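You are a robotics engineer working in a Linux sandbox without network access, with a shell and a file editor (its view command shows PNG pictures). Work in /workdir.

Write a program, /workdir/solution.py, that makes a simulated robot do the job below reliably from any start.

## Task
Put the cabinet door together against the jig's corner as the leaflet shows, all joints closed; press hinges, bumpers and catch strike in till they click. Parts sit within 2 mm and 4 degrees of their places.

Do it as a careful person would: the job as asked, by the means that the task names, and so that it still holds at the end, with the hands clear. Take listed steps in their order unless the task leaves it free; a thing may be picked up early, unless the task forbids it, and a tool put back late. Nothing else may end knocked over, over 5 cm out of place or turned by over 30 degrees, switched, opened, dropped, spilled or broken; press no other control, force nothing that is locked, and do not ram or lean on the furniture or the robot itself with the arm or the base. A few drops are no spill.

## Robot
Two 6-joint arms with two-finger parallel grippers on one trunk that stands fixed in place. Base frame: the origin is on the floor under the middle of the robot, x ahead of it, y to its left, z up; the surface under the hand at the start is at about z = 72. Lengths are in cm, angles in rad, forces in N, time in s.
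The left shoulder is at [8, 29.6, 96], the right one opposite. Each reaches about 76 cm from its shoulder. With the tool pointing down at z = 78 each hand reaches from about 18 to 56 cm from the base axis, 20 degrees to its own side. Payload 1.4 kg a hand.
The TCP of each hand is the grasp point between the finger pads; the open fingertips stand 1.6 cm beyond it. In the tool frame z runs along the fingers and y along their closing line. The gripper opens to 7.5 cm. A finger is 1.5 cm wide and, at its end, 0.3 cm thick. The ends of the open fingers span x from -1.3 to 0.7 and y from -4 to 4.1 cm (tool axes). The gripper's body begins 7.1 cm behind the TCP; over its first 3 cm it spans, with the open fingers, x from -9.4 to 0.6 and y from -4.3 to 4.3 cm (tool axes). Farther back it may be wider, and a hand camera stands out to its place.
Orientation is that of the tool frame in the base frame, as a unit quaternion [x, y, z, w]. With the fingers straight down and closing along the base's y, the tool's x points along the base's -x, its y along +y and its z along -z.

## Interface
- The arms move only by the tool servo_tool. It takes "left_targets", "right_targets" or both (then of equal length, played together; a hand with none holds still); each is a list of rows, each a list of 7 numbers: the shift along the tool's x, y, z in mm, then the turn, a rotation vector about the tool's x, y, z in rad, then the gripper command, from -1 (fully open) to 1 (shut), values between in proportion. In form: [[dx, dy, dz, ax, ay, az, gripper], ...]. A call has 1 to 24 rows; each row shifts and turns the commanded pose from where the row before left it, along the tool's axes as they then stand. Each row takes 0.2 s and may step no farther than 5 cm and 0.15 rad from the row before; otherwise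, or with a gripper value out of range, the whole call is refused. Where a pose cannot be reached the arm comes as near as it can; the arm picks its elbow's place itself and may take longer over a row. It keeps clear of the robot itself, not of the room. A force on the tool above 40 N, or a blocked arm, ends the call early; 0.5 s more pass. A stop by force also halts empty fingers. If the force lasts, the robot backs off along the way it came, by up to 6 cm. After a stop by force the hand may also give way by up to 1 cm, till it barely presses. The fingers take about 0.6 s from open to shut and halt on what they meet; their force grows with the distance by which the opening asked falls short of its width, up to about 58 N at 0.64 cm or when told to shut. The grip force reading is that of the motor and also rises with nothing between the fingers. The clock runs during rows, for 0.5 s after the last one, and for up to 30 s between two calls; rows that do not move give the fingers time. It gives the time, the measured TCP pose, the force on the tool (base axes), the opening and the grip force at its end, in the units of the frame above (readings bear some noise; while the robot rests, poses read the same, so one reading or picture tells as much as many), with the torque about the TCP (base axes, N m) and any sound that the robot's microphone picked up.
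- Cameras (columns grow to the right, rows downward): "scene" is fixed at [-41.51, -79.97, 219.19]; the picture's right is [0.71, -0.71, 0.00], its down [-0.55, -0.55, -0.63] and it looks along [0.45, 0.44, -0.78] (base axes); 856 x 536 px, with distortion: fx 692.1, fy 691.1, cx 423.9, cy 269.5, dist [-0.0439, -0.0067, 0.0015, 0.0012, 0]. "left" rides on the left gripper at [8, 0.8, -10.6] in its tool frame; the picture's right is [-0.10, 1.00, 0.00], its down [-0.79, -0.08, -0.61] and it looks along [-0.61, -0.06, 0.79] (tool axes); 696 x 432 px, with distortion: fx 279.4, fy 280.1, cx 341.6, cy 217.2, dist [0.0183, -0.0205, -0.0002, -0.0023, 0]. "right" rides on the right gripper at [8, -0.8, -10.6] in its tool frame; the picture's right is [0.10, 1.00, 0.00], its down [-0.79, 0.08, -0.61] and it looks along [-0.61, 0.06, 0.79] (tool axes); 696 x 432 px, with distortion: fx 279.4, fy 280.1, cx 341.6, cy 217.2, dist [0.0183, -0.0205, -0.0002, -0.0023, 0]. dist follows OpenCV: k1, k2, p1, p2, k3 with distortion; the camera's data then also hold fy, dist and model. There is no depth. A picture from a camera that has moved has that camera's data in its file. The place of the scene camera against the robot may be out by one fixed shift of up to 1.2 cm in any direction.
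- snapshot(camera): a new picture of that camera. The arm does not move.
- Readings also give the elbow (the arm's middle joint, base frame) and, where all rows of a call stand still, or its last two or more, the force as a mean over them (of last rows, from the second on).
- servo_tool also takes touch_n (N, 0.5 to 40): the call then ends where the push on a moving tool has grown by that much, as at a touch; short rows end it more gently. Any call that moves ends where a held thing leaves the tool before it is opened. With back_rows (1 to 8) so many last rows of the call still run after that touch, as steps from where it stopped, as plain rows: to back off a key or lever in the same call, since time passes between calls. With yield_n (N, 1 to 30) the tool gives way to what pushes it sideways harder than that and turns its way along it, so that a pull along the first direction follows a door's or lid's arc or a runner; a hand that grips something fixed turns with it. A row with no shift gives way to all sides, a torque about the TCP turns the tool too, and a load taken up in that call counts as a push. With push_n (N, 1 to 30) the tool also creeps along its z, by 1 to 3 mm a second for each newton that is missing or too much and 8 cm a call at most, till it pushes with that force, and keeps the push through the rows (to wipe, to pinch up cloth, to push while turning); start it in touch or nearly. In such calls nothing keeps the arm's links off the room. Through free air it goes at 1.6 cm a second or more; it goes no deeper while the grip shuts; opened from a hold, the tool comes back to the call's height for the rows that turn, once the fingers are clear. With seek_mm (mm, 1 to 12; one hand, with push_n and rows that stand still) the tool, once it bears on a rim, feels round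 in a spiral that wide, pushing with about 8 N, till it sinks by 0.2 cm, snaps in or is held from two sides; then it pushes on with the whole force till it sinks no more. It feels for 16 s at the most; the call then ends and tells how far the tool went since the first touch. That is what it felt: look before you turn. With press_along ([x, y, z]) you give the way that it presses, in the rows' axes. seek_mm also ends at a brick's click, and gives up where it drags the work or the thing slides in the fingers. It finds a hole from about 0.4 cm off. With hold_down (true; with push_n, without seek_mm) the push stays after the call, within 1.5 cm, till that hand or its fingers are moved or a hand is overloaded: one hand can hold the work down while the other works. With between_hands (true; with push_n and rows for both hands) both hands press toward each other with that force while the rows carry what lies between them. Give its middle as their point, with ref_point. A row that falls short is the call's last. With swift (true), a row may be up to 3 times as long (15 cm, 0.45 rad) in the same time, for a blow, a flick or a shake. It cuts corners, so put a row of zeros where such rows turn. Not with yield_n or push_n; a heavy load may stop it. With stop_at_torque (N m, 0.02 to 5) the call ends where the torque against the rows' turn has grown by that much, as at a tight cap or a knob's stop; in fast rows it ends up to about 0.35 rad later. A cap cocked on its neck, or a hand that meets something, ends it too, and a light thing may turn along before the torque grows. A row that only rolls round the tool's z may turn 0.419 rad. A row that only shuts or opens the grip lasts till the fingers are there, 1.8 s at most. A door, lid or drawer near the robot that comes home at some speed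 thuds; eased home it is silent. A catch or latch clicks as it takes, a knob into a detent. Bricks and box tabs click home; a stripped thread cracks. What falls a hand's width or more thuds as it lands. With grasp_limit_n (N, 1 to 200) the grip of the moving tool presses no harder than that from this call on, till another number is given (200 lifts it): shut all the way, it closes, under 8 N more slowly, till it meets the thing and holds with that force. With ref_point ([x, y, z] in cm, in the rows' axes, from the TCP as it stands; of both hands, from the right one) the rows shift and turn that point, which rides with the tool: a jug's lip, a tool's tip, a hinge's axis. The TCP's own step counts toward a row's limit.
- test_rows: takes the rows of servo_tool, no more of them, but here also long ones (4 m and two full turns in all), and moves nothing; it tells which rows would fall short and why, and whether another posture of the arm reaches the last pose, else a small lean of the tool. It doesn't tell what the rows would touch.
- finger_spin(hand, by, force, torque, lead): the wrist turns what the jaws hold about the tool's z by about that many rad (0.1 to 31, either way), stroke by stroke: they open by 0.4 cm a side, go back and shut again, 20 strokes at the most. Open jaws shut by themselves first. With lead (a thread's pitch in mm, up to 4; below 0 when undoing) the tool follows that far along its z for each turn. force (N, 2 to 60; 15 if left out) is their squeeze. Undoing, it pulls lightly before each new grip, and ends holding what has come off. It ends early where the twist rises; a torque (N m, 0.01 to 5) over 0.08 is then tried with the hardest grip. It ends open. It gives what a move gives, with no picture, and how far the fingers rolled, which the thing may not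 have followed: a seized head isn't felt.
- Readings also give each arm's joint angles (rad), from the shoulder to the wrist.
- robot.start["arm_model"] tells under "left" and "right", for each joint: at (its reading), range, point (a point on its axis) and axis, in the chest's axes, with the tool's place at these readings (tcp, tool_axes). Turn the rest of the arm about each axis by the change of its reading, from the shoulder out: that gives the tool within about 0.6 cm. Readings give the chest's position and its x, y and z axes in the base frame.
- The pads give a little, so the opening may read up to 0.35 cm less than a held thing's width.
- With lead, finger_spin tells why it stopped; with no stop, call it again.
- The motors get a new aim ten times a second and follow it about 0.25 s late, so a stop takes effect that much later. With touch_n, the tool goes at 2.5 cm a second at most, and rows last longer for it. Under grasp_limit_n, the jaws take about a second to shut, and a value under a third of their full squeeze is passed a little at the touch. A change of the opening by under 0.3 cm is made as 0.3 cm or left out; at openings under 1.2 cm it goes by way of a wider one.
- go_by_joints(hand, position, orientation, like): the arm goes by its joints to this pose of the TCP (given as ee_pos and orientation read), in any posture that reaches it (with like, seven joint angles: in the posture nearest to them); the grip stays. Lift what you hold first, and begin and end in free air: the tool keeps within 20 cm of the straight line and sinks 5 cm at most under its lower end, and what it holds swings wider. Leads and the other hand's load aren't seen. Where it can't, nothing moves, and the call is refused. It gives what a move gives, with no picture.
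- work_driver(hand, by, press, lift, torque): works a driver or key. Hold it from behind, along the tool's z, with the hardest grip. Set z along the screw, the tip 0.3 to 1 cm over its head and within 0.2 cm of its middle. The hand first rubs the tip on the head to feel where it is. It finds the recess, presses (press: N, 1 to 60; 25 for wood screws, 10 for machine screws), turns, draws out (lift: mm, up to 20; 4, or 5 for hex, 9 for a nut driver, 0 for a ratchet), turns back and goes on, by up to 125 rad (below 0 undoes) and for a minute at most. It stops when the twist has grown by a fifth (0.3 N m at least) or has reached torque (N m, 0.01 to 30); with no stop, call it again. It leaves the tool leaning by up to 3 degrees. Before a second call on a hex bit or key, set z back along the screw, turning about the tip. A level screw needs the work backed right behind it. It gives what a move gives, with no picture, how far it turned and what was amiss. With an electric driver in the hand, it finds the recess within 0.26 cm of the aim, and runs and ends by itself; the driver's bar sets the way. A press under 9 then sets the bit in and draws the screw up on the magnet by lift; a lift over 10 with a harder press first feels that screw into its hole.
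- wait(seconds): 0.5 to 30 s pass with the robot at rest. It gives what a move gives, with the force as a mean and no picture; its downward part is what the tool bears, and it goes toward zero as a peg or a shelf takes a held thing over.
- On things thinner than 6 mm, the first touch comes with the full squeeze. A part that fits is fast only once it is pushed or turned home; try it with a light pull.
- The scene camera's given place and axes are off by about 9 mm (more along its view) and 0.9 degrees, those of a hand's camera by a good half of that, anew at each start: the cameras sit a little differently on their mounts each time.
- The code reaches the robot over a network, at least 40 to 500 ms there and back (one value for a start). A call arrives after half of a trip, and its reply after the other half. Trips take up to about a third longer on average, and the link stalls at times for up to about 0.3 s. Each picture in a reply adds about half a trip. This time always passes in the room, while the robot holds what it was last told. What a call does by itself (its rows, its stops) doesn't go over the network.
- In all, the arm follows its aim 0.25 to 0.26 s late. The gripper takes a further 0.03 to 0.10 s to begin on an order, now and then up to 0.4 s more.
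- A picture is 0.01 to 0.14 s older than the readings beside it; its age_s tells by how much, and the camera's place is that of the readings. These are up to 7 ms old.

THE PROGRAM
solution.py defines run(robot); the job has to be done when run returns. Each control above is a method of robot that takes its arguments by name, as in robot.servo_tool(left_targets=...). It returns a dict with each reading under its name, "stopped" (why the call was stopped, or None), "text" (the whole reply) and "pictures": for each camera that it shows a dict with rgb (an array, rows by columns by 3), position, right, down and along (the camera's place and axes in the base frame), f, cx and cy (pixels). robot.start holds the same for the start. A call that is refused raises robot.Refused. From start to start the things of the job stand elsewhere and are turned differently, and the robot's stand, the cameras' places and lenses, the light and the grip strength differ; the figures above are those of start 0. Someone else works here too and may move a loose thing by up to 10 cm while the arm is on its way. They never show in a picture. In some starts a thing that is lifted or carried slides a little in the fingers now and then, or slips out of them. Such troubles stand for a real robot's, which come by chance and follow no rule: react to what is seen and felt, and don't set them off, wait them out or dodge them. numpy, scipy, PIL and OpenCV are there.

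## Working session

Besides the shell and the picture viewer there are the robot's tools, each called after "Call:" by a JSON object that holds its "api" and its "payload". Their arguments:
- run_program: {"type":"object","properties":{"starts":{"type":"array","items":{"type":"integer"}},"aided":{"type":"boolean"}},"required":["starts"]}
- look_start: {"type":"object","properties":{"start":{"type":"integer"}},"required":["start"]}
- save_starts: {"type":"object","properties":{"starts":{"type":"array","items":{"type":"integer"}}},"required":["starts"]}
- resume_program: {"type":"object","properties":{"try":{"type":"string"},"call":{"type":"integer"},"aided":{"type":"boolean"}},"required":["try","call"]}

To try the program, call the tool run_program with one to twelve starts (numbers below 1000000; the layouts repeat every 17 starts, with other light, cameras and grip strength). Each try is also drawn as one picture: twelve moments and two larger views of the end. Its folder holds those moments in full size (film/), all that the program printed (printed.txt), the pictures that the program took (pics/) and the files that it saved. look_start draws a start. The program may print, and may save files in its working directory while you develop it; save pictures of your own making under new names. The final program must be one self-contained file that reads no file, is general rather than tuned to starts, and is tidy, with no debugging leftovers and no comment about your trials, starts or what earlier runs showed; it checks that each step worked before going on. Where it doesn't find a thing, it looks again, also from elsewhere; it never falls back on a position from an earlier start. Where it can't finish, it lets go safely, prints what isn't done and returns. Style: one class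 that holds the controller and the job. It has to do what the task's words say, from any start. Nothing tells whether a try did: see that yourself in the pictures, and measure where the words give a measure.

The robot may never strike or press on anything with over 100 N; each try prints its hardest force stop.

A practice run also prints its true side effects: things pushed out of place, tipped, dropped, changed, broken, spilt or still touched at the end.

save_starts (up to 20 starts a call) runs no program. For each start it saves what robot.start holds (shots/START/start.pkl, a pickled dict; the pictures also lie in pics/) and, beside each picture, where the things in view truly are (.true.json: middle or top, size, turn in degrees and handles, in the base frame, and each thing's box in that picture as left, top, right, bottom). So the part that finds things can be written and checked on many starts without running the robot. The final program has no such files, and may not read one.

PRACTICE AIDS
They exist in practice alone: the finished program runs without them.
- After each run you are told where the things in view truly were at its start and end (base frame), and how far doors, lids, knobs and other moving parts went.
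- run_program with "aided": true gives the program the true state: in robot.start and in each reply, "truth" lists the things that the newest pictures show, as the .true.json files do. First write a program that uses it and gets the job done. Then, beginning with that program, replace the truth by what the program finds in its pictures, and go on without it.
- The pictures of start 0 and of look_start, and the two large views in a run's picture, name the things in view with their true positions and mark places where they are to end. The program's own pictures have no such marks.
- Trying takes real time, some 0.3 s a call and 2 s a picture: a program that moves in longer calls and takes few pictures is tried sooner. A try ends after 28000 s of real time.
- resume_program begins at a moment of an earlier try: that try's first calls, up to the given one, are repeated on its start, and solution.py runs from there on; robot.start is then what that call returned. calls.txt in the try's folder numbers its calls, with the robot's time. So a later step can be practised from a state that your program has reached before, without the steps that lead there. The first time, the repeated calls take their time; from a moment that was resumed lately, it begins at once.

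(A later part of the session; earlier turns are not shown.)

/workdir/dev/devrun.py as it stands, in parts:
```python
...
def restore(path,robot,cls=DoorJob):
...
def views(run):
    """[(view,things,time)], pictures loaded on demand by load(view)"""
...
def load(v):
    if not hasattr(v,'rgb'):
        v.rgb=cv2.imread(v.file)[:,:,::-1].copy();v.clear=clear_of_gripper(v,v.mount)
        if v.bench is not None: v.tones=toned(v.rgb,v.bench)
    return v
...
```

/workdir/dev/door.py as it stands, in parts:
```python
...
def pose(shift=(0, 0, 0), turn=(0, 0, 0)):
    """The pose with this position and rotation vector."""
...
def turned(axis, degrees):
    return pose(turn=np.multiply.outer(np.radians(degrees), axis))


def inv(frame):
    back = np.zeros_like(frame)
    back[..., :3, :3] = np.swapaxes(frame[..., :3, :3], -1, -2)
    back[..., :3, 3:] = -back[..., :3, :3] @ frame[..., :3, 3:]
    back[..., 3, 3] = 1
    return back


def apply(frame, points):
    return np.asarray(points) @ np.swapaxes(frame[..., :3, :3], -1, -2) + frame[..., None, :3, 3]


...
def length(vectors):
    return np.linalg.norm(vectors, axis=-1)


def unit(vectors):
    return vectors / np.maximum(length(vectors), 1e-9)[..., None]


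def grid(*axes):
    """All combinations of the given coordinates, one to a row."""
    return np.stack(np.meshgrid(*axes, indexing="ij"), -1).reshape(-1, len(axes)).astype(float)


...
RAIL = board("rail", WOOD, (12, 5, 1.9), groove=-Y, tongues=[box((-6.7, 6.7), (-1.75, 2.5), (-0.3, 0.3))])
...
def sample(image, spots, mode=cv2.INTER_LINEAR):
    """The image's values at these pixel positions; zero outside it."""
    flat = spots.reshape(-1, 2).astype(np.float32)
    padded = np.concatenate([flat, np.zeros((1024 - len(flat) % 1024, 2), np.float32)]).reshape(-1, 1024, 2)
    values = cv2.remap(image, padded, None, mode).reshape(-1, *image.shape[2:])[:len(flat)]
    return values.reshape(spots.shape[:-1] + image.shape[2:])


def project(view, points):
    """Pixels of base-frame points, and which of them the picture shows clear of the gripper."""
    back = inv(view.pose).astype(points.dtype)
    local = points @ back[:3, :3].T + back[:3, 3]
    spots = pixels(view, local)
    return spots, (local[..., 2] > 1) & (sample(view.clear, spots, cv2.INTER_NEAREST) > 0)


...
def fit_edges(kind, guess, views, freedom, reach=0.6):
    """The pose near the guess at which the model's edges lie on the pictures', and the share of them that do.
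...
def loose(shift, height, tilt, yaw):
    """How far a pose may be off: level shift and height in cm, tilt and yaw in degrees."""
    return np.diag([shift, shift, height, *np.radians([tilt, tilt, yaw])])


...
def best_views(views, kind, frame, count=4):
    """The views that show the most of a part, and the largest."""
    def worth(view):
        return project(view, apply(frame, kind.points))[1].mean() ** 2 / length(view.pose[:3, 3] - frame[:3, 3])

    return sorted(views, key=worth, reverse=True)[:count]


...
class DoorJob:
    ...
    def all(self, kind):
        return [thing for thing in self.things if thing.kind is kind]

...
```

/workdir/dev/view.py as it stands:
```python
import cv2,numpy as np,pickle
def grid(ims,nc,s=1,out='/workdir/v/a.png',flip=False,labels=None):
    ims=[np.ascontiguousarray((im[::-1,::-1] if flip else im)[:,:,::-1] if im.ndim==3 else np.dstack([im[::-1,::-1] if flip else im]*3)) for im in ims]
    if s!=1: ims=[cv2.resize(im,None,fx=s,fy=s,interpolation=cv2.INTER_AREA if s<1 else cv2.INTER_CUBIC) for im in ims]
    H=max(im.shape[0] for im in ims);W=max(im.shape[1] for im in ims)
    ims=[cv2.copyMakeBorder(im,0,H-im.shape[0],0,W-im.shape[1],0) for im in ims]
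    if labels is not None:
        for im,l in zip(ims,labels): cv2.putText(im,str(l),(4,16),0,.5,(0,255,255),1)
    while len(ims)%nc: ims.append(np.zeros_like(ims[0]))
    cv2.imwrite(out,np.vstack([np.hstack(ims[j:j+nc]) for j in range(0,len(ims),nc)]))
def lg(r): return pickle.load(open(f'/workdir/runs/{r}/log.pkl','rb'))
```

```bash
cd /workdir; cat dev/lg.sh; cat dev/devrun.py; grep -n "FAILED\|Not done\|SEATED\|TEXT\|CHECK\|STOPPED" runs/041_start75/printed.txt | cut -c1-220 | head -70
```

```text
#!/bin/sh
# lg.sh run t0 t1
awk -v a=$2 -v b=$3 '{ if (match($0,/^\[[0-9]+\]/)) t=substr($0,2,RLENGTH-2)+0; if (t>=a && t<=b && $0!="") print }' /workdir/runs/$1/printed.txt | sed 's/  */ /g; s/\[ /[/g; s/ \]/]/g; s/-0\. /0 /g; s/-0\.\]/0]/g; s/0\. /0 /g' | cut -c1-${4:-200}
import os; os.environ['OPENBLAS_NUM_THREADS']='1'
import pickle,time,sys,io,json,zlib
import numpy as np,cv2
cv2.setNumThreads(1)
import door
from door import *
np.set_printoptions(precision=2,suppress=True,linewidth=220)
KINDS={v.name:v for v in vars(door).values() if isinstance(v,SimpleNamespace) and hasattr(v,'pieces')}
T0=time.time();LIMIT=[7500];SEEN={}
class Late(BaseException): pass
class Rec:
    def __init__(s,robot,n=0):
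        s._r=robot; s.start=robot.start; s.Refused=robot.Refused; s.n=n; s.log=[]
    def __getattr__(s,name):
        f=getattr(s._r,name)
        def g(**kw):
            if time.time()-T0>LIMIT[0]: LIMIT[0]=1e9; raise Late
            r=f(**kw); s.n+=1
            odd=[l for l in r.get('text','').split('\n') if l and name!='snapshot' and not l.startswith(('stops so far','left_','right_','chest ','time'))]
            odd=[l for l in odd if SEEN.setdefault(l[:14],[]).append(0) or len(SEEN[l[:14]])<3 or any(w in l for w in ('heard','stopped','reach','commanded','short'))]
            if odd: print('  [%s] TEXT'%r.get('time'),' | '.join(odd)[:300])
            return r
        return g
class P(pickle.Pickler):
    def persistent_id(s,o):
        if isinstance(o,SimpleNamespace) and hasattr(o,'pieces') and KINDS.get(getattr(o,'name',0)) is o: return o.name
        if isinstance(o,Rec): return 'robot'
class U(pickle.Unpickler):
    def persistent_load(s,i): return None if i=='robot' else KINDS[i]
def dump(o,f):
    with open(f,'wb') as h: P(h).dump(o)
def undump(f): return U(open(f,'rb')).load()
def save(job,name):
    d=dict(job.__dict__); d.pop('troubles'); d['reply']={k:v for k,v in d['reply'].items() if k!='pictures'}
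    if name!='cal':
        for a in job.arms: a.views=[]
    dump((job.robot.n,d),f'ck_{name}.pkl'); print('CHECKPOINT',name,'call',job.robot.n,'t',job.reply.get('time'))
def restore(path,robot,cls=DoorJob):
    n,d=undump(path); job=cls.__new__(cls); job.__dict__.update(d); job.robot=Rec(robot,n) if robot is not None else None
    for a in job.arms:
        for k,v in dict(force=np.zeros(3),point=FINGERTIP,origin=None).items(): a.__dict__.setdefault(k,v)
    job.__dict__.setdefault('clicks',0); job.__dict__.setdefault('step',None)
    job.__dict__.setdefault('anchors',job.things[:1])
    for t in job.things: t.__dict__.setdefault('riders',[]); t.__dict__.setdefault('home',False); t.__dict__.setdefault('tried',[]); t.__dict__.setdefault('clicked',False)
    for t in job.things:
        if 'goal' not in t.__dict__: t.goal=min((g for k,g,_,_ in DOOR if k is t.kind),key=lambda g:length((g-t.pose)[:3,3]),default=None) if t.home else None
    job.troubles=(RuntimeError,ValueError,cv2.error)+((robot.Refused,) if robot is not None else ())
    if robot is not None: job.read(robot.start)
    return job
def layout(robot):
    """which of the 17 layouts, by the folder's name"""
    i=int(os.getcwd().split('start')[-1])%17
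    return i,pickle.load(open('/workdir/dev/lay.pkl','rb'))[i]
def things(j):
    for t in j.things[2:]: print('  ',t.kind.name,apply(t.pose,[t.kind.middle])[0],'z',t.pose[:3,2],'yaw %.0f'%np.degrees(np.arctan2(t.pose[1,1],t.pose[0,1])))
def door7(robot):
    j=restore('/workdir/runs/022_start7/ck_d.pkl',robot);k=restore('/workdir/runs/025_start7/ck_cal.pkl',None)
    j.wall=k.wall;j.clutter=k.clutter;j.things+=[t for t in k.things if t.kind.rims is None]
    j.all(CATCH_STILE)[0].pose=pose([-20.25,-14,.95]);j.all(HINGE_STILE)[0].pose=pose([-2.75,-14,.95])
    return j
def ck(j,name): j.read(j.robot.wait(seconds=.5)); save(j,name)
def keep(j):
    """keeps the data of all views; the pictures are in pics/"""
    snap=DoorJob.snapshot
    def s(self,arm):
        v=snap(self,arm)
        with open('views.pkl','ab') as h: P(h).dump(({k:x for k,x in vars(v).items() if k not in('rgb','tones','clear')},arm.bench,arm.mount,[(t.kind,t.pose.copy(),t.home) for t in self.things],self.reply['time']))
        return v
    DoorJob.snapshot=s
    def note(self,*w):
        print(f"[{self.reply['time']:.0f}]",*w)
        if w[0]=='FAILED' and 'RuntimeError' not in w[1]: traceback.print_exc(file=sys.stdout)
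    DoorJob.note=note
    DoorJob.checkpoint=lambda self,name:(ck(self,name),print('  cpu %.0f rss %d'%(time.process_time(),resource.getrusage(0).ru_maxrss//1024)),things(self) if name in('cal','x') else 0)
import resource,glob,traceback
def views(run):
    """[(view,things,time)], pictures loaded on demand by load(view)"""
    out=[];h=open(f'/workdir/runs/{run}/views.pkl','rb')
    pics=sorted(glob.glob(f'/workdir/runs/{run}/pics/*.png'),key=lambda f:int(f.split('/')[-1].split('_')[0]))
    while True:
        try: d,bench,mount,ts,t=U(h).load()
        except EOFError: break
        v=SimpleNamespace(**d,bench=bench,mount=mount,time=t,things=[SimpleNamespace(kind=k,pose=f,home=o,riders=[],tried=[]) for k,f,o in ts]);out.append(v)
    for v,f in zip(out[::-1],pics[::-1]): v.file=f
    return out
def load(v):
    if not hasattr(v,'rgb'):
        v.rgb=cv2.imread(v.file)[:,:,::-1].copy();v.clear=clear_of_gripper(v,v.mount)
        if v.bench is not None: v.tones=toned(v.rgb,v.bench)
    return v
def whole(robot):
    j=DoorJob(Rec(robot)); keep(j)
    try: j.run()
    except (Exception,Late):
        traceback.print_exc(file=sys.stdout); ck(j,'crash')
    print('\n'*40+'END cpu %.0f wall %.0f'%(time.process_time(),time.time()-T0),'home',''.join(t.kind.name[0] for t in j.things if t.home))
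1:  [4.3] TEXT left joints allow a turn about the tool's z of: [1.92, -2.269] | right joints allow a turn about the tool's z of: [1.92, -2.094]
2:  [5.5] TEXT left joints allow a turn about the tool's z of: [1.92, -2.269] | right joints allow a turn about the tool's z of: [1.92, -2.094]
28:CHECKPOINT cal call 101 t 223.8
43:CHECKPOINT clear call 102 t 225.0
68:[349] SEATED hinge stile [ 0.07 -0.07  0.    0.    0.   -0.16]
69:[349] SEATED hinge stile [ 0.07 -0.07  0.    0.    0.   -0.16]
70:CHECKPOINT b1 call 168 t 350.6
93:[449] SEATED rail [ 0.02  0.01  0.    0.    0.   -0.09]
94:[449] SEATED rail [ 0.02  0.01  0.    0.    0.   -0.09]
95:CHECKPOINT b2 call 226 t 451.1
122:[552] SEATED plank [-0.03 -0.04  0.    0.    0.   -0.56]
123:[552] SEATED plank [-0.03 -0.04  0.    0.    0.   -0.56]
124:CHECKPOINT b3 call 285 t 554.0
151:[652] SEATED plank [ 0.03  0.02  0.    0.    0.   -1.26]
152:[652] SEATED plank [ 0.03  0.02  0.    0.    0.   -1.26]
153:CHECKPOINT b4 call 344 t 653.9
182:[759] SEATED plank [-0.12 -0.12  0.    0.    0.   -0.94]
183:[759] SEATED plank [-0.12 -0.12  0.    0.    0.   -0.94]
184:CHECKPOINT b5 call 409 t 761.3
217:[914] SEATED rail [ 0.1  -0.6   0.    0.    0.    0.12]
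221:[924] SEATED rail [ 0.09 -0.55  0.    0.    0.    0.09]
245:[1017] SEATED rail [ 0.09 -0.6   0.    0.    0.    0.05]
249:[1028] SEATED rail [ 0.09 -0.54  0.    0.    0.    0.08]
250:[1028] FAILED RuntimeError("the rail doesn't go home")
283:[1231] FAILED RuntimeError('no rail is seen')
301:[1384] FAILED RuntimeError('no rail is seen')
319:[1539] FAILED RuntimeError('no rail is seen')
336:[1681] FAILED RuntimeError('no rail is seen')
352:[1815] FAILED RuntimeError('no rail is seen')
353:Not done: no rail is seen. Still to be fitted: catch stile, rail, hinge, hinge, bumper, bumper, catch strike.
354:CHECKPOINT x call 957 t 1817.9
369:CHECKPOINT end call 958 t 1819.0
```

```bash
cd /workdir; sh dev/lg.sh 041_start75 0 225 200; echo; sh dev/lg.sh 041_start75 450 1240 200
```

```text
 [4.3] TEXT left joints allow a turn about the tool's z of: [1.92, -2.269] | right joints allow a turn about the tool's z of: [1.92, -2.094]
 [5.5] TEXT left joints allow a turn about the tool's z of: [1.92, -2.269] | right joints allow a turn about the tool's z of: [1.92, -2.094]
[12] fingers left 0.18
[12] fingers right 0.21
[83] jig left 0.82 [51.1 14.04 72.11]
[83] jig right 0.81 [51.94 14.43 72.02]
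[162] find hinge 0.83 [-0.48 -46.68 1.47] [0.3 -0.91 -0.28]
[162] find hinge 0.76 [7.5 -61.59 1.39] [0.03 0.96 -0.29]
[162] find hinge 0.55 [7.57 -62.59 1.02] [0.34 0.85 -0.41]
[162] find hinge 0.52 [-1.57 -63.88 1.03] [-0.05 -0.01 1.]
[162] find hinge 0.76 [7.5 -61.59 1.39] [0.03 0.96 -0.29]
[162] find hinge 0.55 [7.57 -62.59 1.02] [0.34 0.85 -0.41]
[162] find hinge 0.52 [-1.57 -63.88 1.03] [-0.05 -0.01 1.]
[162] find hinge 0.16 [-29.61 -47.31 2.96] [0.76 -0.6 -0.25]
[162] find bumper 0.71 [-12.9 -58.18 0.15] [-0.94 0.35 0.]
[162] find bumper 0.61 [13.43 -45.4 0.02] [1. 0.02 0.]
[162] find bumper 0.33 [0.01 -64.55 0.12] [-0.58 0.82 0.]
[162] find bumper 0.08 [-1.04 -65.14 7.33] [-0.48 -0.88 0.]
[162] find bumper 0.61 [13.43 -45.4 0.02] [1. 0.02 0.]
[212] close 0.72 [13.56 -45.52 0.] [1. -0.02 0.]
[212] find bumper 0.4 [-0.6 -63.46 0.07] [-0.87 0.49 0.]
[212] find bumper 0.33 [0.01 -64.55 0.12] [-0.58 0.82 0.]
[212] find bumper 0.08 [-1.04 -65.14 7.33] [-0.48 -0.88 0.]
[212] find catch strike 0.93 [-0.29 -42.02 0.36] [0 0 1.]
[212] find catch strike 0.21 [-27.38 -50.85 1.88] [0 0 1.]
[212] find catch strike 0.13 [-17.12 -35.91 1.89] [-0.57 0.82 0.]
[212] find catch strike 0.09 [-25.6 -37.79 1.93] [0.55 -0.83 0.]
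CHECKPOINT cal call 101 t 223.8
 cpu 97 rss 235
 hinge stile [-11.09 16.8 0.35] z [0 0 1.] yaw 179
 catch stile [-14.28 7.2 0.35] z [0 0 1.] yaw 0
 rail [-21.36 25.53 0.35] z [0 0 1.] yaw 79
 rail [2.2 27.55 0.35] z [0 0 1.] yaw -90
 plank [-18.41 -50.48 0.76] z [0.01 0 1.] yaw 176
 plank [-15.88 -42.83 0.69] z [0.01 -0.01 1.] yaw 4
 plank [-17.69 -35.51 0.69] z [0.01 -0.01 1.] yaw 4
 block [5.87 -44.43 0.15] z [0 0 1.] yaw 90
 hinge [0.34 -49.14 0.7] z [0.3 -0.91 -0.28] yaw -162
 hinge [7.59 -59.01 0.6] z [0.03 0.96 -0.29] yaw -2
 bumper [-12.99 -58.14 0.15] z [-0.94 0.35 0.] yaw 70
 bumper [13.66 -45.52 0.] z [1. -0.02 0.] yaw -91
 catch strike [-0.29 -42.02 0.46] z [0 0 1.] yaw 86
CHECKPOINT clear call 102 t 225.0
 cpu 97 rss 235
[225] plan hinge stile l 3.0 = 1.1+0.8+1.2+0.0 GOAL [-7.5 -15.4 1.6] 1.0 z [0.13 0 -0.99] [0 -0.13 -0.99] cam -0.1 -0.1 w 5.5 1.1 

[451] plan plank r 3.7 = 1.1+1.4+1.2+0.0 GOAL [-9. -16.6 0.9] 1.0 z [-0.01 0 -1.] [0 0 -1.] cam 0.0 -0.0 w 4.4 1.9 
[451] plan plank r 3.7 = 1.1+1.4+1.2+0.0 GOAL [-9. -16.6 0.9] 1.0 z [-0.01 0.01 -1.] [0 0 -1.] cam 0.0 -0.0 w 4.4 1.9 
[451] plan plank r 4.1 = 1.1+1.5+1.5+0.0 GOAL [-9. -16.6 0.9] 1.0 z [-0.14 0 -0.99] [0 -0.13 -0.99] cam 0.1 0.1 w 4.4 1.9 
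[451] plan plank r 3.7 = 1.1+1.4+1.2+0.0 GOAL [-9. -16.6 0.9] 1.0 z [-0.01 0 -1.] [0 0 -1.] cam 0.0 -0.0 w 4.4 1.9 
[465] fit plank 0.95 0.95 [0.01 -0.1 0 0 0 0] [-18.39 -50.58 0.76]
[468] fit plank 0.95 0.95 [0.07 0.05 0 0 0 0.] [-18.32 -50.53 0.76]
[476] closed 4.34 [-0.14 0.04 -0.1 0 0 0]
[479] fit plank 0.91 0.91 [-0.06 -0.01 0.23 0 -0.01 0.] [-18.34 -50.51 4.88]
[479] in hand True 4.34 [-0.02 -0.14 0.97]
[486] fit plank 0.91 0.91 [-0.03 0.09 -0.02 0 0 0.] [-8.88 -16.63 3.81]
[486] in hand True 4.34 [0.01 -0.24 0.99]
[490] put 0.03 [-0.05 -0.02 0.03 0 0 0.]
[496] anchor 0.90 [0.09 0.08 0.05 -0.39 0.37 0.02]
[496] fit plank 0.95 0.95 [-0.09 -0.08 0 0 0 0] [-9.14 -16.71 0.92]
[496] push plank [0 1. 0.] right cost 3.0 tool [-0.07 0.25 -0.97] [-0.97 -0.26 0] aside 0 travel 2.71
[516] pushed [0.02 0.22 0.24 0.01 0 0.]
[521] anchor 0.74 [0.11 0.02 0.08 -0.51 0.11 -0.35]
[521] fit plank 0.92 0.92 [-0.01 -0.04 0 0 0 -0.02] [-9.16 -14.04 0.92]
[521] push plank [1. 0 0.] right cost 2.8 tool [0.26 0.25 -0.93] [0 -0.97 -0.26] aside 0 travel 1.91
[543] anchor 0.85 [0.1 0.04 -0.06 -0.36 0.56 0.02]
[545] short 0.29 [-0.08 0.05 0.09]
[546] short 0.07 [-0.06 0.06 0.04]
[547] short -0.11 [0.05 0.21 0.09]
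[552] anchor 0.92 [0.04 0.12 -0.04 -0.41 0.56 0.06]
[552] fit plank 0.66 0.66 [-0.03 0 0 0 0 0.02] [-7.28 -14.04 0.92]
[552] SEATED plank [-0.03 -0.04 0 0 0 -0.56]
[552] SEATED plank [-0.03 -0.04 0 0 0 -0.56]
CHECKPOINT b3 call 285 t 554.0
 cpu 133 rss 235
[554] plan plank r 3.7 = 1.1+1.4+1.1+0.0 GOAL [-13. -16.6 0.9] 1.0 z [-0.01 0.01 -1.] [0 0 -1.] cam 0.0 -0.0 w 4.4 1.9 
[554] plan plank r 3.9 = 1.1+1.5+1.2+0.0 GOAL [-13. -16.6 0.9] 1.0 z [-0.14 0 -0.99] [0 -0.13 -0.99] cam 0.1 0.1 w 4.4 1.9 
[554] plan plank r 3.7 = 1.1+1.4+1.1+0.0 GOAL [-13. -16.6 0.9] 1.0 z [-0.01 0.01 -1.] [0 0 -1.] cam 0.0 -0.0 w 4.4 1.9 
[564] fit plank 0.95 0.95 [0.08 -0.03 0 0 0 0] [-15.8 -42.86 0.69]
[567] fit plank 0.95 0.95 [0.05 0.02 0 0 0 0.] [-15.75 -42.85 0.69]
[579] closed 4.34 [-0.11 0.06 -0.08 0 0 0]
[582] fit plank 0.93 0.93 [-0.15 -0.02 0.15 0 -0.01 0.] [-15.98 -42.71 4.92]
[582] in hand True 4.34 [-0.01 -0.02 0.98]
[588] fit plank 0.91 0.91 [-0.02 0.03 -0.02 0 0 0] [-13.03 -16.59 3.92]
[588] in hand True 4.34 [0.01 -0.05 1.01]
[592] put 0.08 [-0.1 -0.05 0.08 0 0 0.]
[598] anchor 0.84 [0.11 0.12 0.03 -0.4 0.57 -0.07]
[598] fit plank 0.95 0.95 [-0.09 0.02 0 0 0 0] [-13.22 -16.64 0.92]
[598] push plank [0 1. 0.] right cost 2.9 tool [-0.07 0.25 -0.97] [-0.97 -0.26 0] aside 0 travel 2.64
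[616] pushed [0 0.17 0.22 0.01 0 0.]
[621] anchor 0.69 [0.08 0.06 0.05 -0.23 0.11 -0.04]
[621] fit plank 0.85 0.85 [0.03 0.02 0 0 0 -0.02] [-13.19 -13.98 0.92]
[621] push plank [1. 0 0.] right cost 3.3 tool [0.26 0.48 -0.84] [0 -0.87 -0.5] aside 0 travel 1.61
[641] anchor 0.87 [0.06 0.06 -0.03 -0.39 0.52 -0.05]
[644] short 0.11 [0.06 0.05 0.03]
[645] short 0.10 [-0.01 0.07 -0.02]
[646] short 0.06 [-0.04 0.03 -0.02]
[647] short -0.04 [-0.01 0.08 0.06]
[652] anchor 0.91 [0.03 0.06 -0.04 -0.39 0.41 -0.14]
[652] fit plank 0.85 0.85 [0.03 0 0 0 0 0] [-11.55 -13.98 0.92]
[652] SEATED plank [0.03 0.02 0 0 0 -1.26]
[652] SEATED plank [0.03 0.02 0 0 0 -1.26]
CHECKPOINT b4 call 344 t 653.9
 cpu 144 rss 235
[654] plan plank r 6.6 = 1.1+4.3+1.1+0.0 GOAL [-16.2 -16.9 0.9] 1.0 z [-0.14 0 -0.99] [0 -0.13 -0.99] cam 0.1 0.1 w 4.4 1.9 
[662] fit plank 0.96 0.96 [-0.16 -0.03 0 0 0 0] [-17.85 -35.55 0.69]
[666] fit plank 0.95 0.95 [0.04 0.04 0 0 0 0.] [-17.81 -35.51 0.69]
[672] closed 4.34 [-0.13 -0.04 -0.08 0 0.01 0]
[675] fit plank 0.84 0.84 [0 0.02 0.18 0 -0.01 0.] [-17.82 -35.46 4.85]
[675] in hand True 4.34 [0.01 -8.45 1.12]
[682] fit plank 0.87 0.87 [-0.01 0.03 -0.05 0 0 0.] [-16.15 -16.92 3.76]
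[682] in hand True 4.34 [0.02 -8.48 1.17]
[687] put 0.06 [0.1 0.06 0.08 0 0 0]
[693] anchor 0.84 [0.09 0.15 0.05 -0.26 0.48 -0.3]
[693] fit plank 0.91 0.91 [-0.1 -0.1 0 0 0 0.01] [-16.23 -16.97 0.92]
[693] push plank [1. 0 0.] right cost 3.5 tool [0.26 0.48 -0.84] [0 -0.87 -0.5] aside 0 travel 0.33
[709] anchor 0.92 [0.01 -0.01 -0.02 -0.19 -0.01 -0.25]
[711] short 0.16 [0.02 0.1 0.06]
[712] short 0.05 [0.01 -0.01 0.06]
[714] short -0.06 [0.07 0.01 0.05]
[718] anchor 0.94 [0.01 0.11 -0.05 -0.35 0.22 -0.05]
[718] fit plank 0.69 0.69 [-0.07 0.19 0 0 0 0.01] [-15.97 -16.78 0.92]
[718] push plank [0 1. 0.] right cost 2.9 tool [-0.07 0.25 -0.97] [-0.97 -0.26 0] aside 0 travel 2.78
[734] pushed [0.05 0.17 0.06 0.01 0 -0.01]
[740] anchor 0.80 [0.15 0.15 0.01 -0.4 0.28 -0.16]
[740] fit plank 0.82 0.82 [-0.16 -0.12 0 0 0 -0.02] [-16.12 -14.12 0.92]
[740] push plank [1. 0 0.] right cost 3.8 tool [0.07 0.25 -0.97] [-0.25 -0.93 -0.26] aside 0 travel 0.22
[752] anchor 0.94 [0 0.02 -0.05 -0.32 -0.01 -0.19]
[755] short 0.02 [0.08 -0.05 0.]
[759] anchor 0.86 [0.1 0.09 0 -0.33 0.35 -0.14]
[759] fit plank 0.77 0.77 [-0.1 0 0 0 0 0] [-16.02 -14.12 0.92]
[759] SEATED plank [-0.12 -0.12 0 0 0 -0.94]
[759] SEATED plank [-0.12 -0.12 0 0 0 -0.94]
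CHECKPOINT b5 call 409 t 761.3
 cpu 157 rss 235
[761] plan rail l 5.2 = 1.1+1.1+3.0+0.0 GOAL [-13.2 -27.2 1.] 1.0 z [0.38 0 -0.92] [0.38 0 -0.92] cam -0.4 -0.4 w 5.0 1.1 
[774] fit rail 0.92 0.92 [0.04 0.04 0 0 0 0.01] [2.24 27.59 0.35]
[777] fit rail 0.94 0.94 [0.02 0.01 0 0 0 0] [2.25 27.6 0.35]
[788] closed 4.94 [-0.02 -0.02 -0.04 0 0 0]
[791] fit rail 0.85 0.85 [-0.05 0.01 0 0 0 0.] [2.11 27.48 4.12]
[791] in hand True 4.94 [0.68 0.01 1.18]
[802] fit rail 0.62 0.62 [0.08 0.01 0.06 0 -0.02 0.] [-13.19 -26.97 3.79]
[802] in hand True 4.94 [0.73 0.01 1.13]
[813] put 0.11 [0.11 -0.02 0.11 0 -0.01 0.]
[820] anchor 0.75 [0.01 -0.03 0.02 -0.07 -0.1 0.01]
[820] fit rail 0.94 0.94 [-0.2 -0.04 0 0 0 -0.01] [-13.23 -27.24 0.95]
[820] push rail [1. 0 0.] right cost 5.2 tool [0.26 0 -0.97] [0 -1. 0] aside 0 travel 1.73
[849] pushed [0.1 0.15 0.09 0.01 0 0.]
[855] anchor 0.87 [0.05 -0.04 0.02 -0.34 -0.07 0.]
[855] slid 0.60>0.60 [0 0 0 0 0 0]
[855] fit rail 0.6 0.6 [0.06 0 0 0 0 0.] [-11.44 -27.24 0.95]
[855] push rail [0 1. 0.] right cost 2.7 tool [-0.07 0.25 -0.97] [-0.97 -0.26 0] aside 0 travel 1.64
[872] anchor 0.90 [0.1 -0.03 0.12 -0.32 0.13 -0.15]
[874] short 0.50 [0.22 -0.4 0.13]
[876] short 0.47 [0.2 -0.7 0.12]
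[878] short 0.45 [0.23 -0.98 0.14]
[880] short 0.43 [0.25 -1.27 0.16]
[882] short 0.42 [0.24 -1.55 0.15]
[884] short 0.40 [0.26 -1.81 0.17]
[887] short 0.40 [0.24 -2.08 0.19]
[892] anchor 0.93 [0.1 0.01 0.08 -0.27 0.04 -0.04]
[892] fit rail 0.64 0.64 [-0.03 -0.09 0 0 0 0.01] [-11.46 -26.08 0.95]
[892] push rail [1. 0 0.] right cost 2.8 tool [0.26 0 -0.97] [0 -1. 0] aside 0 travel -0.04
[908] pushed [0.11 0.12 0.11 0 0 0]
[914] anchor 0.79 [0.01 0.04 -0.03 -0.35 0.02 -0.02]
[914] fit rail 0.6 0.6 [0.06 -0.12 0 0 0 -0.01] [-11.4 -26.2 0.95]
[914] SEATED rail [0.1 -0.6 0 0 0 0.12]
[924] anchor 0.96 [-0.03 0.12 0.04 -0.46 0.48 -0.14]
[924] anchor 0.90 [-0.1 -0.11 0.01 0.19 -0.37 -0.34]
[924] fit rail 0.76 0.76 [-0.01 0.05 0 0 0 0] [-11.41 -26.15 0.95]
[924] SEATED rail [0.09 -0.55 0 0 0 0.09]
[924] push rail [1. 0 0.] right cost 2.5 tool [0.26 0 -0.97] [0 -1. 0] aside 0 travel -0.09
[943] pushed [0.17 0.1 0.11 0 0 0]
[948] anchor 0.78 [0.05 0.01 0.01 -0.39 0.08 -0.11]
[948] slid 0.57>0.60 [0 0 0 0 0 0]
[948] fit rail 0.57 0.57 [-0.01 -0.06 0 0 0 0] [-11.42 -26.21 0.95]
[959] anchor 0.96 [0 0.15 0.05 -0.46 0.44 -0.14]
[959] anchor 0.88 [-0.09 -0.1 0.02 0.06 -0.5 -0.24]
[959] fit rail 0.8 0.8 [0.02 0 0 0 0 0] [-11.39 -26.15 0.95]
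[959] push rail [0 1. 0.] right cost 2.7 tool [-0.07 0.25 -0.97] [-0.97 -0.26 0] aside 0 travel 0.55
[975] anchor 0.89 [0.07 -0.05 0.13 -0.29 0.18 -0.1]
[977] short 0.46 [0.13 -0.35 0.01]
[979] short 0.43 [0.17 -0.63 0.04]
[980] short 0.43 [0.15 -0.93 0.03]
[982] short 0.41 [0.15 -1.19 0.04]
[984] short 0.40 [0.14 -1.46 0.05]
[987] short 0.38 [0.14 -1.7 0.05]
[989] short 0.39 [0.14 -1.96 0.06]
[994] anchor 0.90 [0.13 0.04 0.07 -0.21 0.22 0.02]
[994] fit rail 0.61 0.61 [-0.11 -0.08 0 0 0 0.01] [-11.51 -26.06 0.95]
[994] push rail [1. 0 0.] right cost 2.8 tool [0.26 0 -0.97] [0 -1. 0] aside 0 travel 0.01
[1012] pushed [0.11 0.05 0.09 0 0 0]
[1017] anchor 0.84 [0.06 0.01 0.01 -0.37 0.06 -0.02]
[1017] fit rail 0.61 0.61 [0.09 -0.13 0 0 0 -0.01] [-11.41 -26.2 0.95]
[1017] SEATED rail [0.09 -0.6 0 0 0 0.05]
[1028] anchor 0.96 [0 0.11 0.06 -0.46 0.41 -0.2]
[1028] anchor 0.89 [-0.07 -0.12 0 0.26 -0.41 -0.39]
[1028] fit rail 0.74 0.74 [0 0.06 0 0 0 0.] [-11.41 -26.14 0.95]
[1028] SEATED rail [0.09 -0.54 0 0 0 0.08]
[1028] FAILED RuntimeError("the rail doesn't go home")
[1039] again rail 0.53 [-11.51 -26.04 0.95]
[1039] find rail 0.73 [-11.51 -26.04 0.95] [0 0 1.]
[1039] find rail 0.42 [-6.16 -26.04 0.95] [0 0 1.]
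[1039] find rail 0.22 [-24.2 -39.26 0.8] [-0.16 -0.04 0.99]
[1039] find rail 0.19 [-17.39 -26.02 0.95] [0 0 1.]
[1039] plan rail r 20.1 = 4.3+2.2+1.1+12.5 stage [-21.5 -23.2 1.] 1.0 z [0 0 -1.] [0 0 -1.] cam -0.0 -0.0 w 5.0 0.6 
[1050] fit rail 0.91 0.91 [0.13 0.02 0 0 0 0.] [-11.38 -26.02 0.95]
[1053] fit rail 0.93 0.93 [0.01 0.06 0 0 0 0] [-11.37 -25.96 0.95]
[1060] closed 4.91 [0.01 -0.02 0 0 0 0]
[1064] fit rail 0.85 0.85 [-0.05 -0.02 -0.13 0 0.09 0] [-12.22 -26.69 4.11]
[1064] in hand True 4.91 [-2.07 0.01 1.87]
[1071] fit rail 0.86 0.86 [-0.01 -0.17 -0.02 0.01 0 0] [-21.9 -23.91 3.81]
[1071] in hand True 4.91 [-1.88 0 1.91]
[1082] put 0.58 [-0.49 -0.4 0.55 -0.02 0.02 -0.01]
[1087] plan rail r 4.5 = 1.7+1.5+1.3+0.0 GOAL [-13.2 -27.2 1.] 1.0 z [0 0.26 -0.97] [-0.26 0 -0.97] cam 0.3 0.3 w 5.0 2.8 
[1100] slid 0.42>0.47 [0.02 -1.1 0 0 0 -0.01]
[1100] fit rail 0.42 0.42 [0.36 -0.16 0 0 0 0.02] [-21.6 -23.74 0.95]
[1108] again rail 0.22 [-21.64 -23.3 0.95]
[1108] find rail 0.28 [-21.56 -23.12 0.95] [0 0 1.]
[1108] find rail 0.27 [-10.22 -23.59 2.17] [0 0 1.]
[1108] find rail 0.25 [-21.52 -27.59 0.95] [0 0 1.]
[1108] find rail 0.18 [-21.54 -18.09 0.95] [0 0 1.]
[1161] find rail 0.34 [-10.41 -23.25 0.95] [0 0 1.]
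[1174] close 0.16 [-10.29 -23.27 2.17] [0 0 1.]
[1174] find rail 0.3 [-22.45 -24.01 0.95] [0 0 1.]
[1183] close 0.14 [-21.43 -23.73 0.95] [0 0 1.]
[1183] find rail 0.24 [-8.14 -17.19 2.89] [-0.15 -0.03 0.99]
[1183] find rail 0.17 [-6.8 -12.75 2.77] [-0.17 0.12 0.98]
[1231] find rail 0.23 [-8.5 -18.15 2.72] [-0.15 -0.1 0.98]
[1231] find rail 0.17 [-10.08 -23. 2.17] [0 0 1.]
[1231] find rail 0.14 [-24.57 -64.09 0.35] [0 0 1.]
[1231] find rail 0.13 [-8.84 -12.49 2.17] [0 0 1.]
[1231] FAILED RuntimeError('no rail is seen')
```

```bash
cd /workdir; ls runs/041_start75 runs/041_start75/film; cat dev/v2.py
```

```text
runs/041_start75:
calls.txt
ck_b1.pkl
ck_b2.pkl
ck_b3.pkl
ck_b4.pkl
ck_b5.pkl
ck_cal.pkl
ck_clear.pkl
ck_end.pkl
ck_x.pkl
film
film.png
pics
printed.txt
solution.py
views.pkl

runs/041_start75/film:
00_0s.png
01_37s.png
02_117s.png
03_197s.png
04_279s.png
05_441s.png
06_606s.png
07_928s.png
08_1089s.png
09_1276s.png
10_1571s.png
11_1824s.png
from devrun import *
from view import grid as show
def bright(im): return np.clip(255*(im/255.*(90/max(np.median(im),20)))**.8,0,255).astype(np.uint8)
def over(v,ts=None,s=1,kinds=None):
    load(v);im=cv2.resize(bright(v.rgb),None,fx=s,fy=s,interpolation=cv2.INTER_CUBIC)
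    for t in (v.things if ts is None else ts):
        k,f=t.kind,t.pose
        if kinds and k.name not in kinds: continue
        e=silhouette(v,k.pieces,inv(v.pose)@f) if k.rims is None else k.rims
        sp,ok=project(v,apply(f,e[:,0]))
        for p in (sp[ok]+.5)*s-.5: cv2.circle(im,(int(round(p[0])),int(round(p[1]))),int(s>1.5),(255,0,0),-1)
    return im
if __name__=='__main__':
    V=views(sys.argv[1])
    if len(sys.argv)==2: print([(i,round(v.time),v.hand[0]) for i,v in enumerate(V)]);sys.exit()
    T=[float(a) for a in sys.argv[2:]]; W=[min(V,key=lambda v:abs(v.time-t)) for t in T]
    show([over(v) for v in W],min(2,len(W)) if len(W)<5 else 3,1 if len(W)<5 else .75,labels=['%.0f'%v.time for v in W])
```

```bash
cd /workdir/dev; python3 v2.py 041_start75 820 892 924 1039
```

```text
(no output)
```

View /workdir/v/a.png

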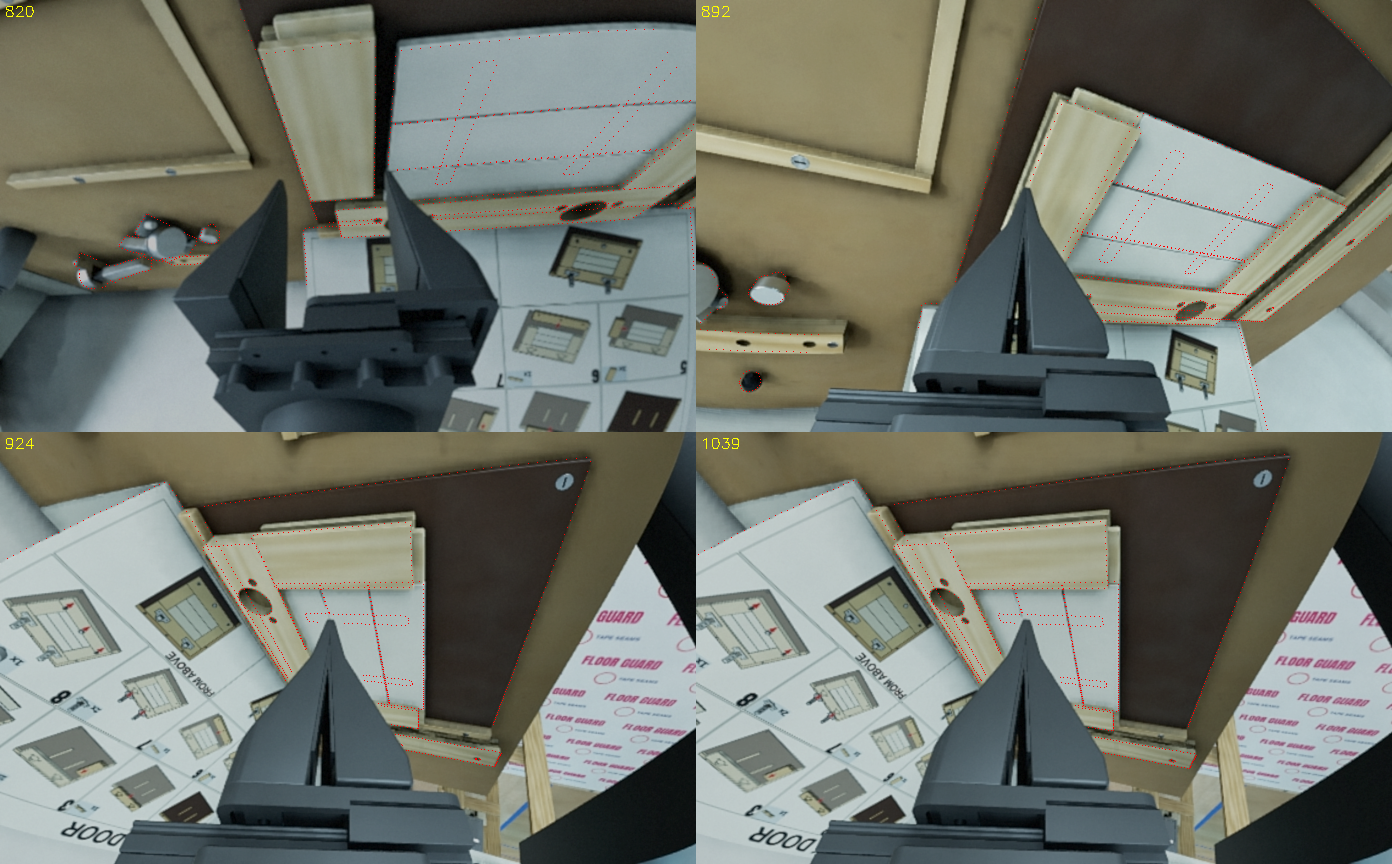

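```bash
cd /workdir/dev; ls ../runs | tail -45 | tr '\n' ' '; python3 - <<'E'
import pickle
L=pickle.load(open('lay.pkl','rb'))
print(type(L),len(L)); print(L[7])
E
```

```text
024_start20 025_start17 025_start20 025_start25 025_start7 026_start7 027_start7 028_start7 029_start7 030_start7 031_start7 032_start7 033_start7 034_start7 035_start7 036_start7 037_start34 037_start35 037_start36 037_start37 037_start39 037_start42 037_start43 037_start45 037_start50 038_start37 039_start37 040_start51 040_start52 040_start54 040_start55 040_start56 040_start57 040_start63 040_start65 040_start67 041_start70 041_start75 041_start76 041_start77 041_start78 041_start79 041_start80 041_start81 041_start83 <class 'dict'> 17
[('catch stile', array([-13.85,   7.35,   0.3 ]), -179.0, 0), ('catch strike', array([  0.05, -41.95,   0.3 ]), -115.0, 0), ('hinge', array([  0.75, -49.15,   0.5 ]), 18.0, 105), ('hinge', array([  7.85, -58.95,   0.5 ]), 178.0, 105), ('plank', array([-18.05, -50.45,   0.6 ]), -4.0, 0), ('plank', array([-17.35, -35.45,   0.6 ]), 4.0, 0), ('plank', array([-15.55, -42.75,   0.6 ]), 4.0, 0), ('rail', array([-21.15,  25.75,   0.3 ]), -101.0, 0), ('rail', array([ 2.65, 27.75,  0.3 ]), -90.0, 0), ('hinge stile', array([-10.75,  16.95,   0.3 ]), -1.0, 0), ('bumper', array([-12.65, -58.05,   0.1 ]), -24.0, 90), ('bumper', array([ 13.95, -45.35,   0.1 ]), -179.0, 90)]
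```

```bash
cd /workdir/dev; cat > gr1.py <<'E'
from devrun import *
L=pickle.load(open('lay.pkl','rb'))
def side(frame,view,s):
    """darkness of the middle of the long side s (+-1) : mean and min variants"""
    xs=np.linspace(-4.5,4.5,7)
    spots=grid(xs,[2.5*s],[0.1]); n=np.array([0,s,0.])
    facing=(unit(apply(inv(frame),[view.pose[:3,3]])-spots)@n)
    px,seen=project(view,apply(frame,[spots,spots+.58*Z,spots-.58*Z]))
    d,*b=sample(view.tones,px)[...,0]+1.
    ok=(facing>.35)&seen.all(0)
    if not ok.any(): return None
    return np.mean((1-d/np.mean(b,0))[ok]),np.mean((1-d/np.min(b,0))[ok]),facing[ok].mean()
def notch(frame,view):
    out=[]
    for e in(-1,1):
        spots=np.array([[6.38*e,-2.15,.3],[6.38*e,2.15,.3]])
        px,seen=project(view,apply(frame,spots))
        facing=unit(apply(inv(frame),[view.pose[:3,3]])-spots)[0]
        if seen.all() and facing[0]*e/facing[2]>-.3:
            a,b=sample(view.tones,px)[...,0]+1.
            out.append((b-a)/(a+b))
    return np.round(out,2)
for run in sys.argv[1:]:
    n=int(run.split('start')[1]); V=views(run); j=restore(f'../runs/{run}/ck_cal.pkl',None)
    for t in j.all(RAIL):
        tr=min((r for r in L[n%17] if r[0]=='rail'),key=lambda r:length(r[1][:2]-t.pose[:2,3]))
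        yaw=np.degrees(np.arctan2(t.pose[1,0],t.pose[0,0])); right=abs((yaw-tr[2]-90+180)%360-180)<90
        f=t.pose if right else t.pose@turned(Z,180)
        print(run,t.pose[:2,3],'RIGHT' if right else 'WRONG')
        sv=j.left.views+j.right.views
        for v in best_views(sv,RAIL,f,6):
            print('   survey d %.0f'%length(v.pose[:3,3]-f[:3,3]),'groove',side(f,v,-1) and np.round(side(f,v,-1),2),'plain',side(f,v,1) and np.round(side(f,v,1),2),'notch',notch(f,v))
        for v in V:
            if v.time>j.reply['time'] and length(v.pose[:3,3]-f[:3,3])<27 and any(o.kind is RAIL and length((o.pose-t.pose)[:3,3])<.6 for o in v.things):
                load(v)
                if project(v,apply(f,RAIL.points))[1].mean()<.6: continue
                g,s=fit_edges(RAIL,f,[v],loose(.6,0,0,4))
                if s>.7: print('   close %.0f d %.0f'%(v.time,length(v.pose[:3,3]-f[:3,3])),'groove',side(g,v,-1) and np.round(side(g,v,-1),2),'plain',side(g,v,1) and np.round(side(g,v,1),2),'notch',notch(g,v))
E
python3 gr1.py 041_start75 041_start78 041_start70 041_start76 2>&1 | cut -c1-150
```

```text
041_start75 [-21.36  25.53] RIGHT
   survey d 29 groove None plain None notch [0.36]
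   survey d 32 groove [0.39 0.12 0.4 ] plain None notch [0.53]
   survey d 34 groove [0.5  0.24 0.44] plain None notch [0.35 0.43]
   survey d 27 groove None plain [ 0.05 -0.04  0.43] notch [0.56]
   survey d 64 groove [0.47 0.22 0.87] plain None notch [0.37]
   survey d 34 groove None plain None notch [0.39]
   close 367 d 20 groove None plain None notch [0.46]
041_start75 [ 2.2  27.55] WRONG
   survey d 31 groove None plain None notch [0.43]
   survey d 32 groove None plain None notch [0.4]
   survey d 33 groove None plain None notch [0.42]
   survey d 35 groove None plain None notch [0.42]
   survey d 41 groove [0.47 0.34 0.67] plain None notch [0.27]
   survey d 45 groove [0.52 0.33 0.38] plain None notch [0.48]
   close 777 d 18 groove None plain None notch [0.3]
041_start78 [-20.02  26.74] RIGHT
   survey d 30 groove None plain None notch [0.37]
   survey d 43 groove [0.47 0.38 0.59] plain None notch [0.3]
   survey d 51 groove [0.51 0.41 0.93] plain None notch [0.09]
   survey d 85 groove [ 0.28 -0.05  0.91] plain None notch [0.18]
   survey d 100 groove [0.24 0.18 0.98] plain None notch [-0.01]
   survey d 45 groove [0.58 0.47 0.79] plain None notch [0.15]
   close 272 d 22 groove [0.66 0.58 0.53] plain None notch []
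   close 426 d 25 groove None plain None notch []
041_start78 [-2.65 23.69] RIGHT
   survey d 29 groove None plain None notch [0.42]
   survey d 49 groove [-0.13 -0.4   0.44] plain None notch [0.57]
   survey d 52 groove [0.21 0.01 0.82] plain None notch [0.43]
   survey d 54 groove [ 0.44 -0.28  0.61] plain None notch [0.56]
   survey d 71 groove [0.49 0.36 0.8 ] plain None notch [-0.06]
   survey d 43 groove [ 0.38 -0.48  0.63] plain None notch []
   close 517 d 26 groove None plain None notch [0.36]
   close 531 d 25 groove None plain None notch [0.49]
Traceback (most recent call last):
  File "/workdir/dev/gr1.py", line 24, in <module>
    n=int(run.split('start')[1]); V=views(run); j=restore(f'../runs/{run}/ck_cal.pkl',None)
                                                  ~~~~~~~^^^^^^^^^^^^^^^^^^^^^^^^^^^^^^^^^^
  File "/workdir/dev/devrun.py", line 39, in restore
    n,d=undump(path); job=cls.__new__(cls); job.__dict__.update(d); job.robot=Rec(robot,n) if robot is not None else None
        ~~~~~~^^^^^^
  File "/workdir/dev/devrun.py", line 32, in undump
    def undump(f): return U(open(f,'rb')).load()
                            ~~~~^^^^^^^^
FileNotFoundError: [Errno 2] No such file or directory: '../runs/041_start70/ck_cal.pkl'
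```

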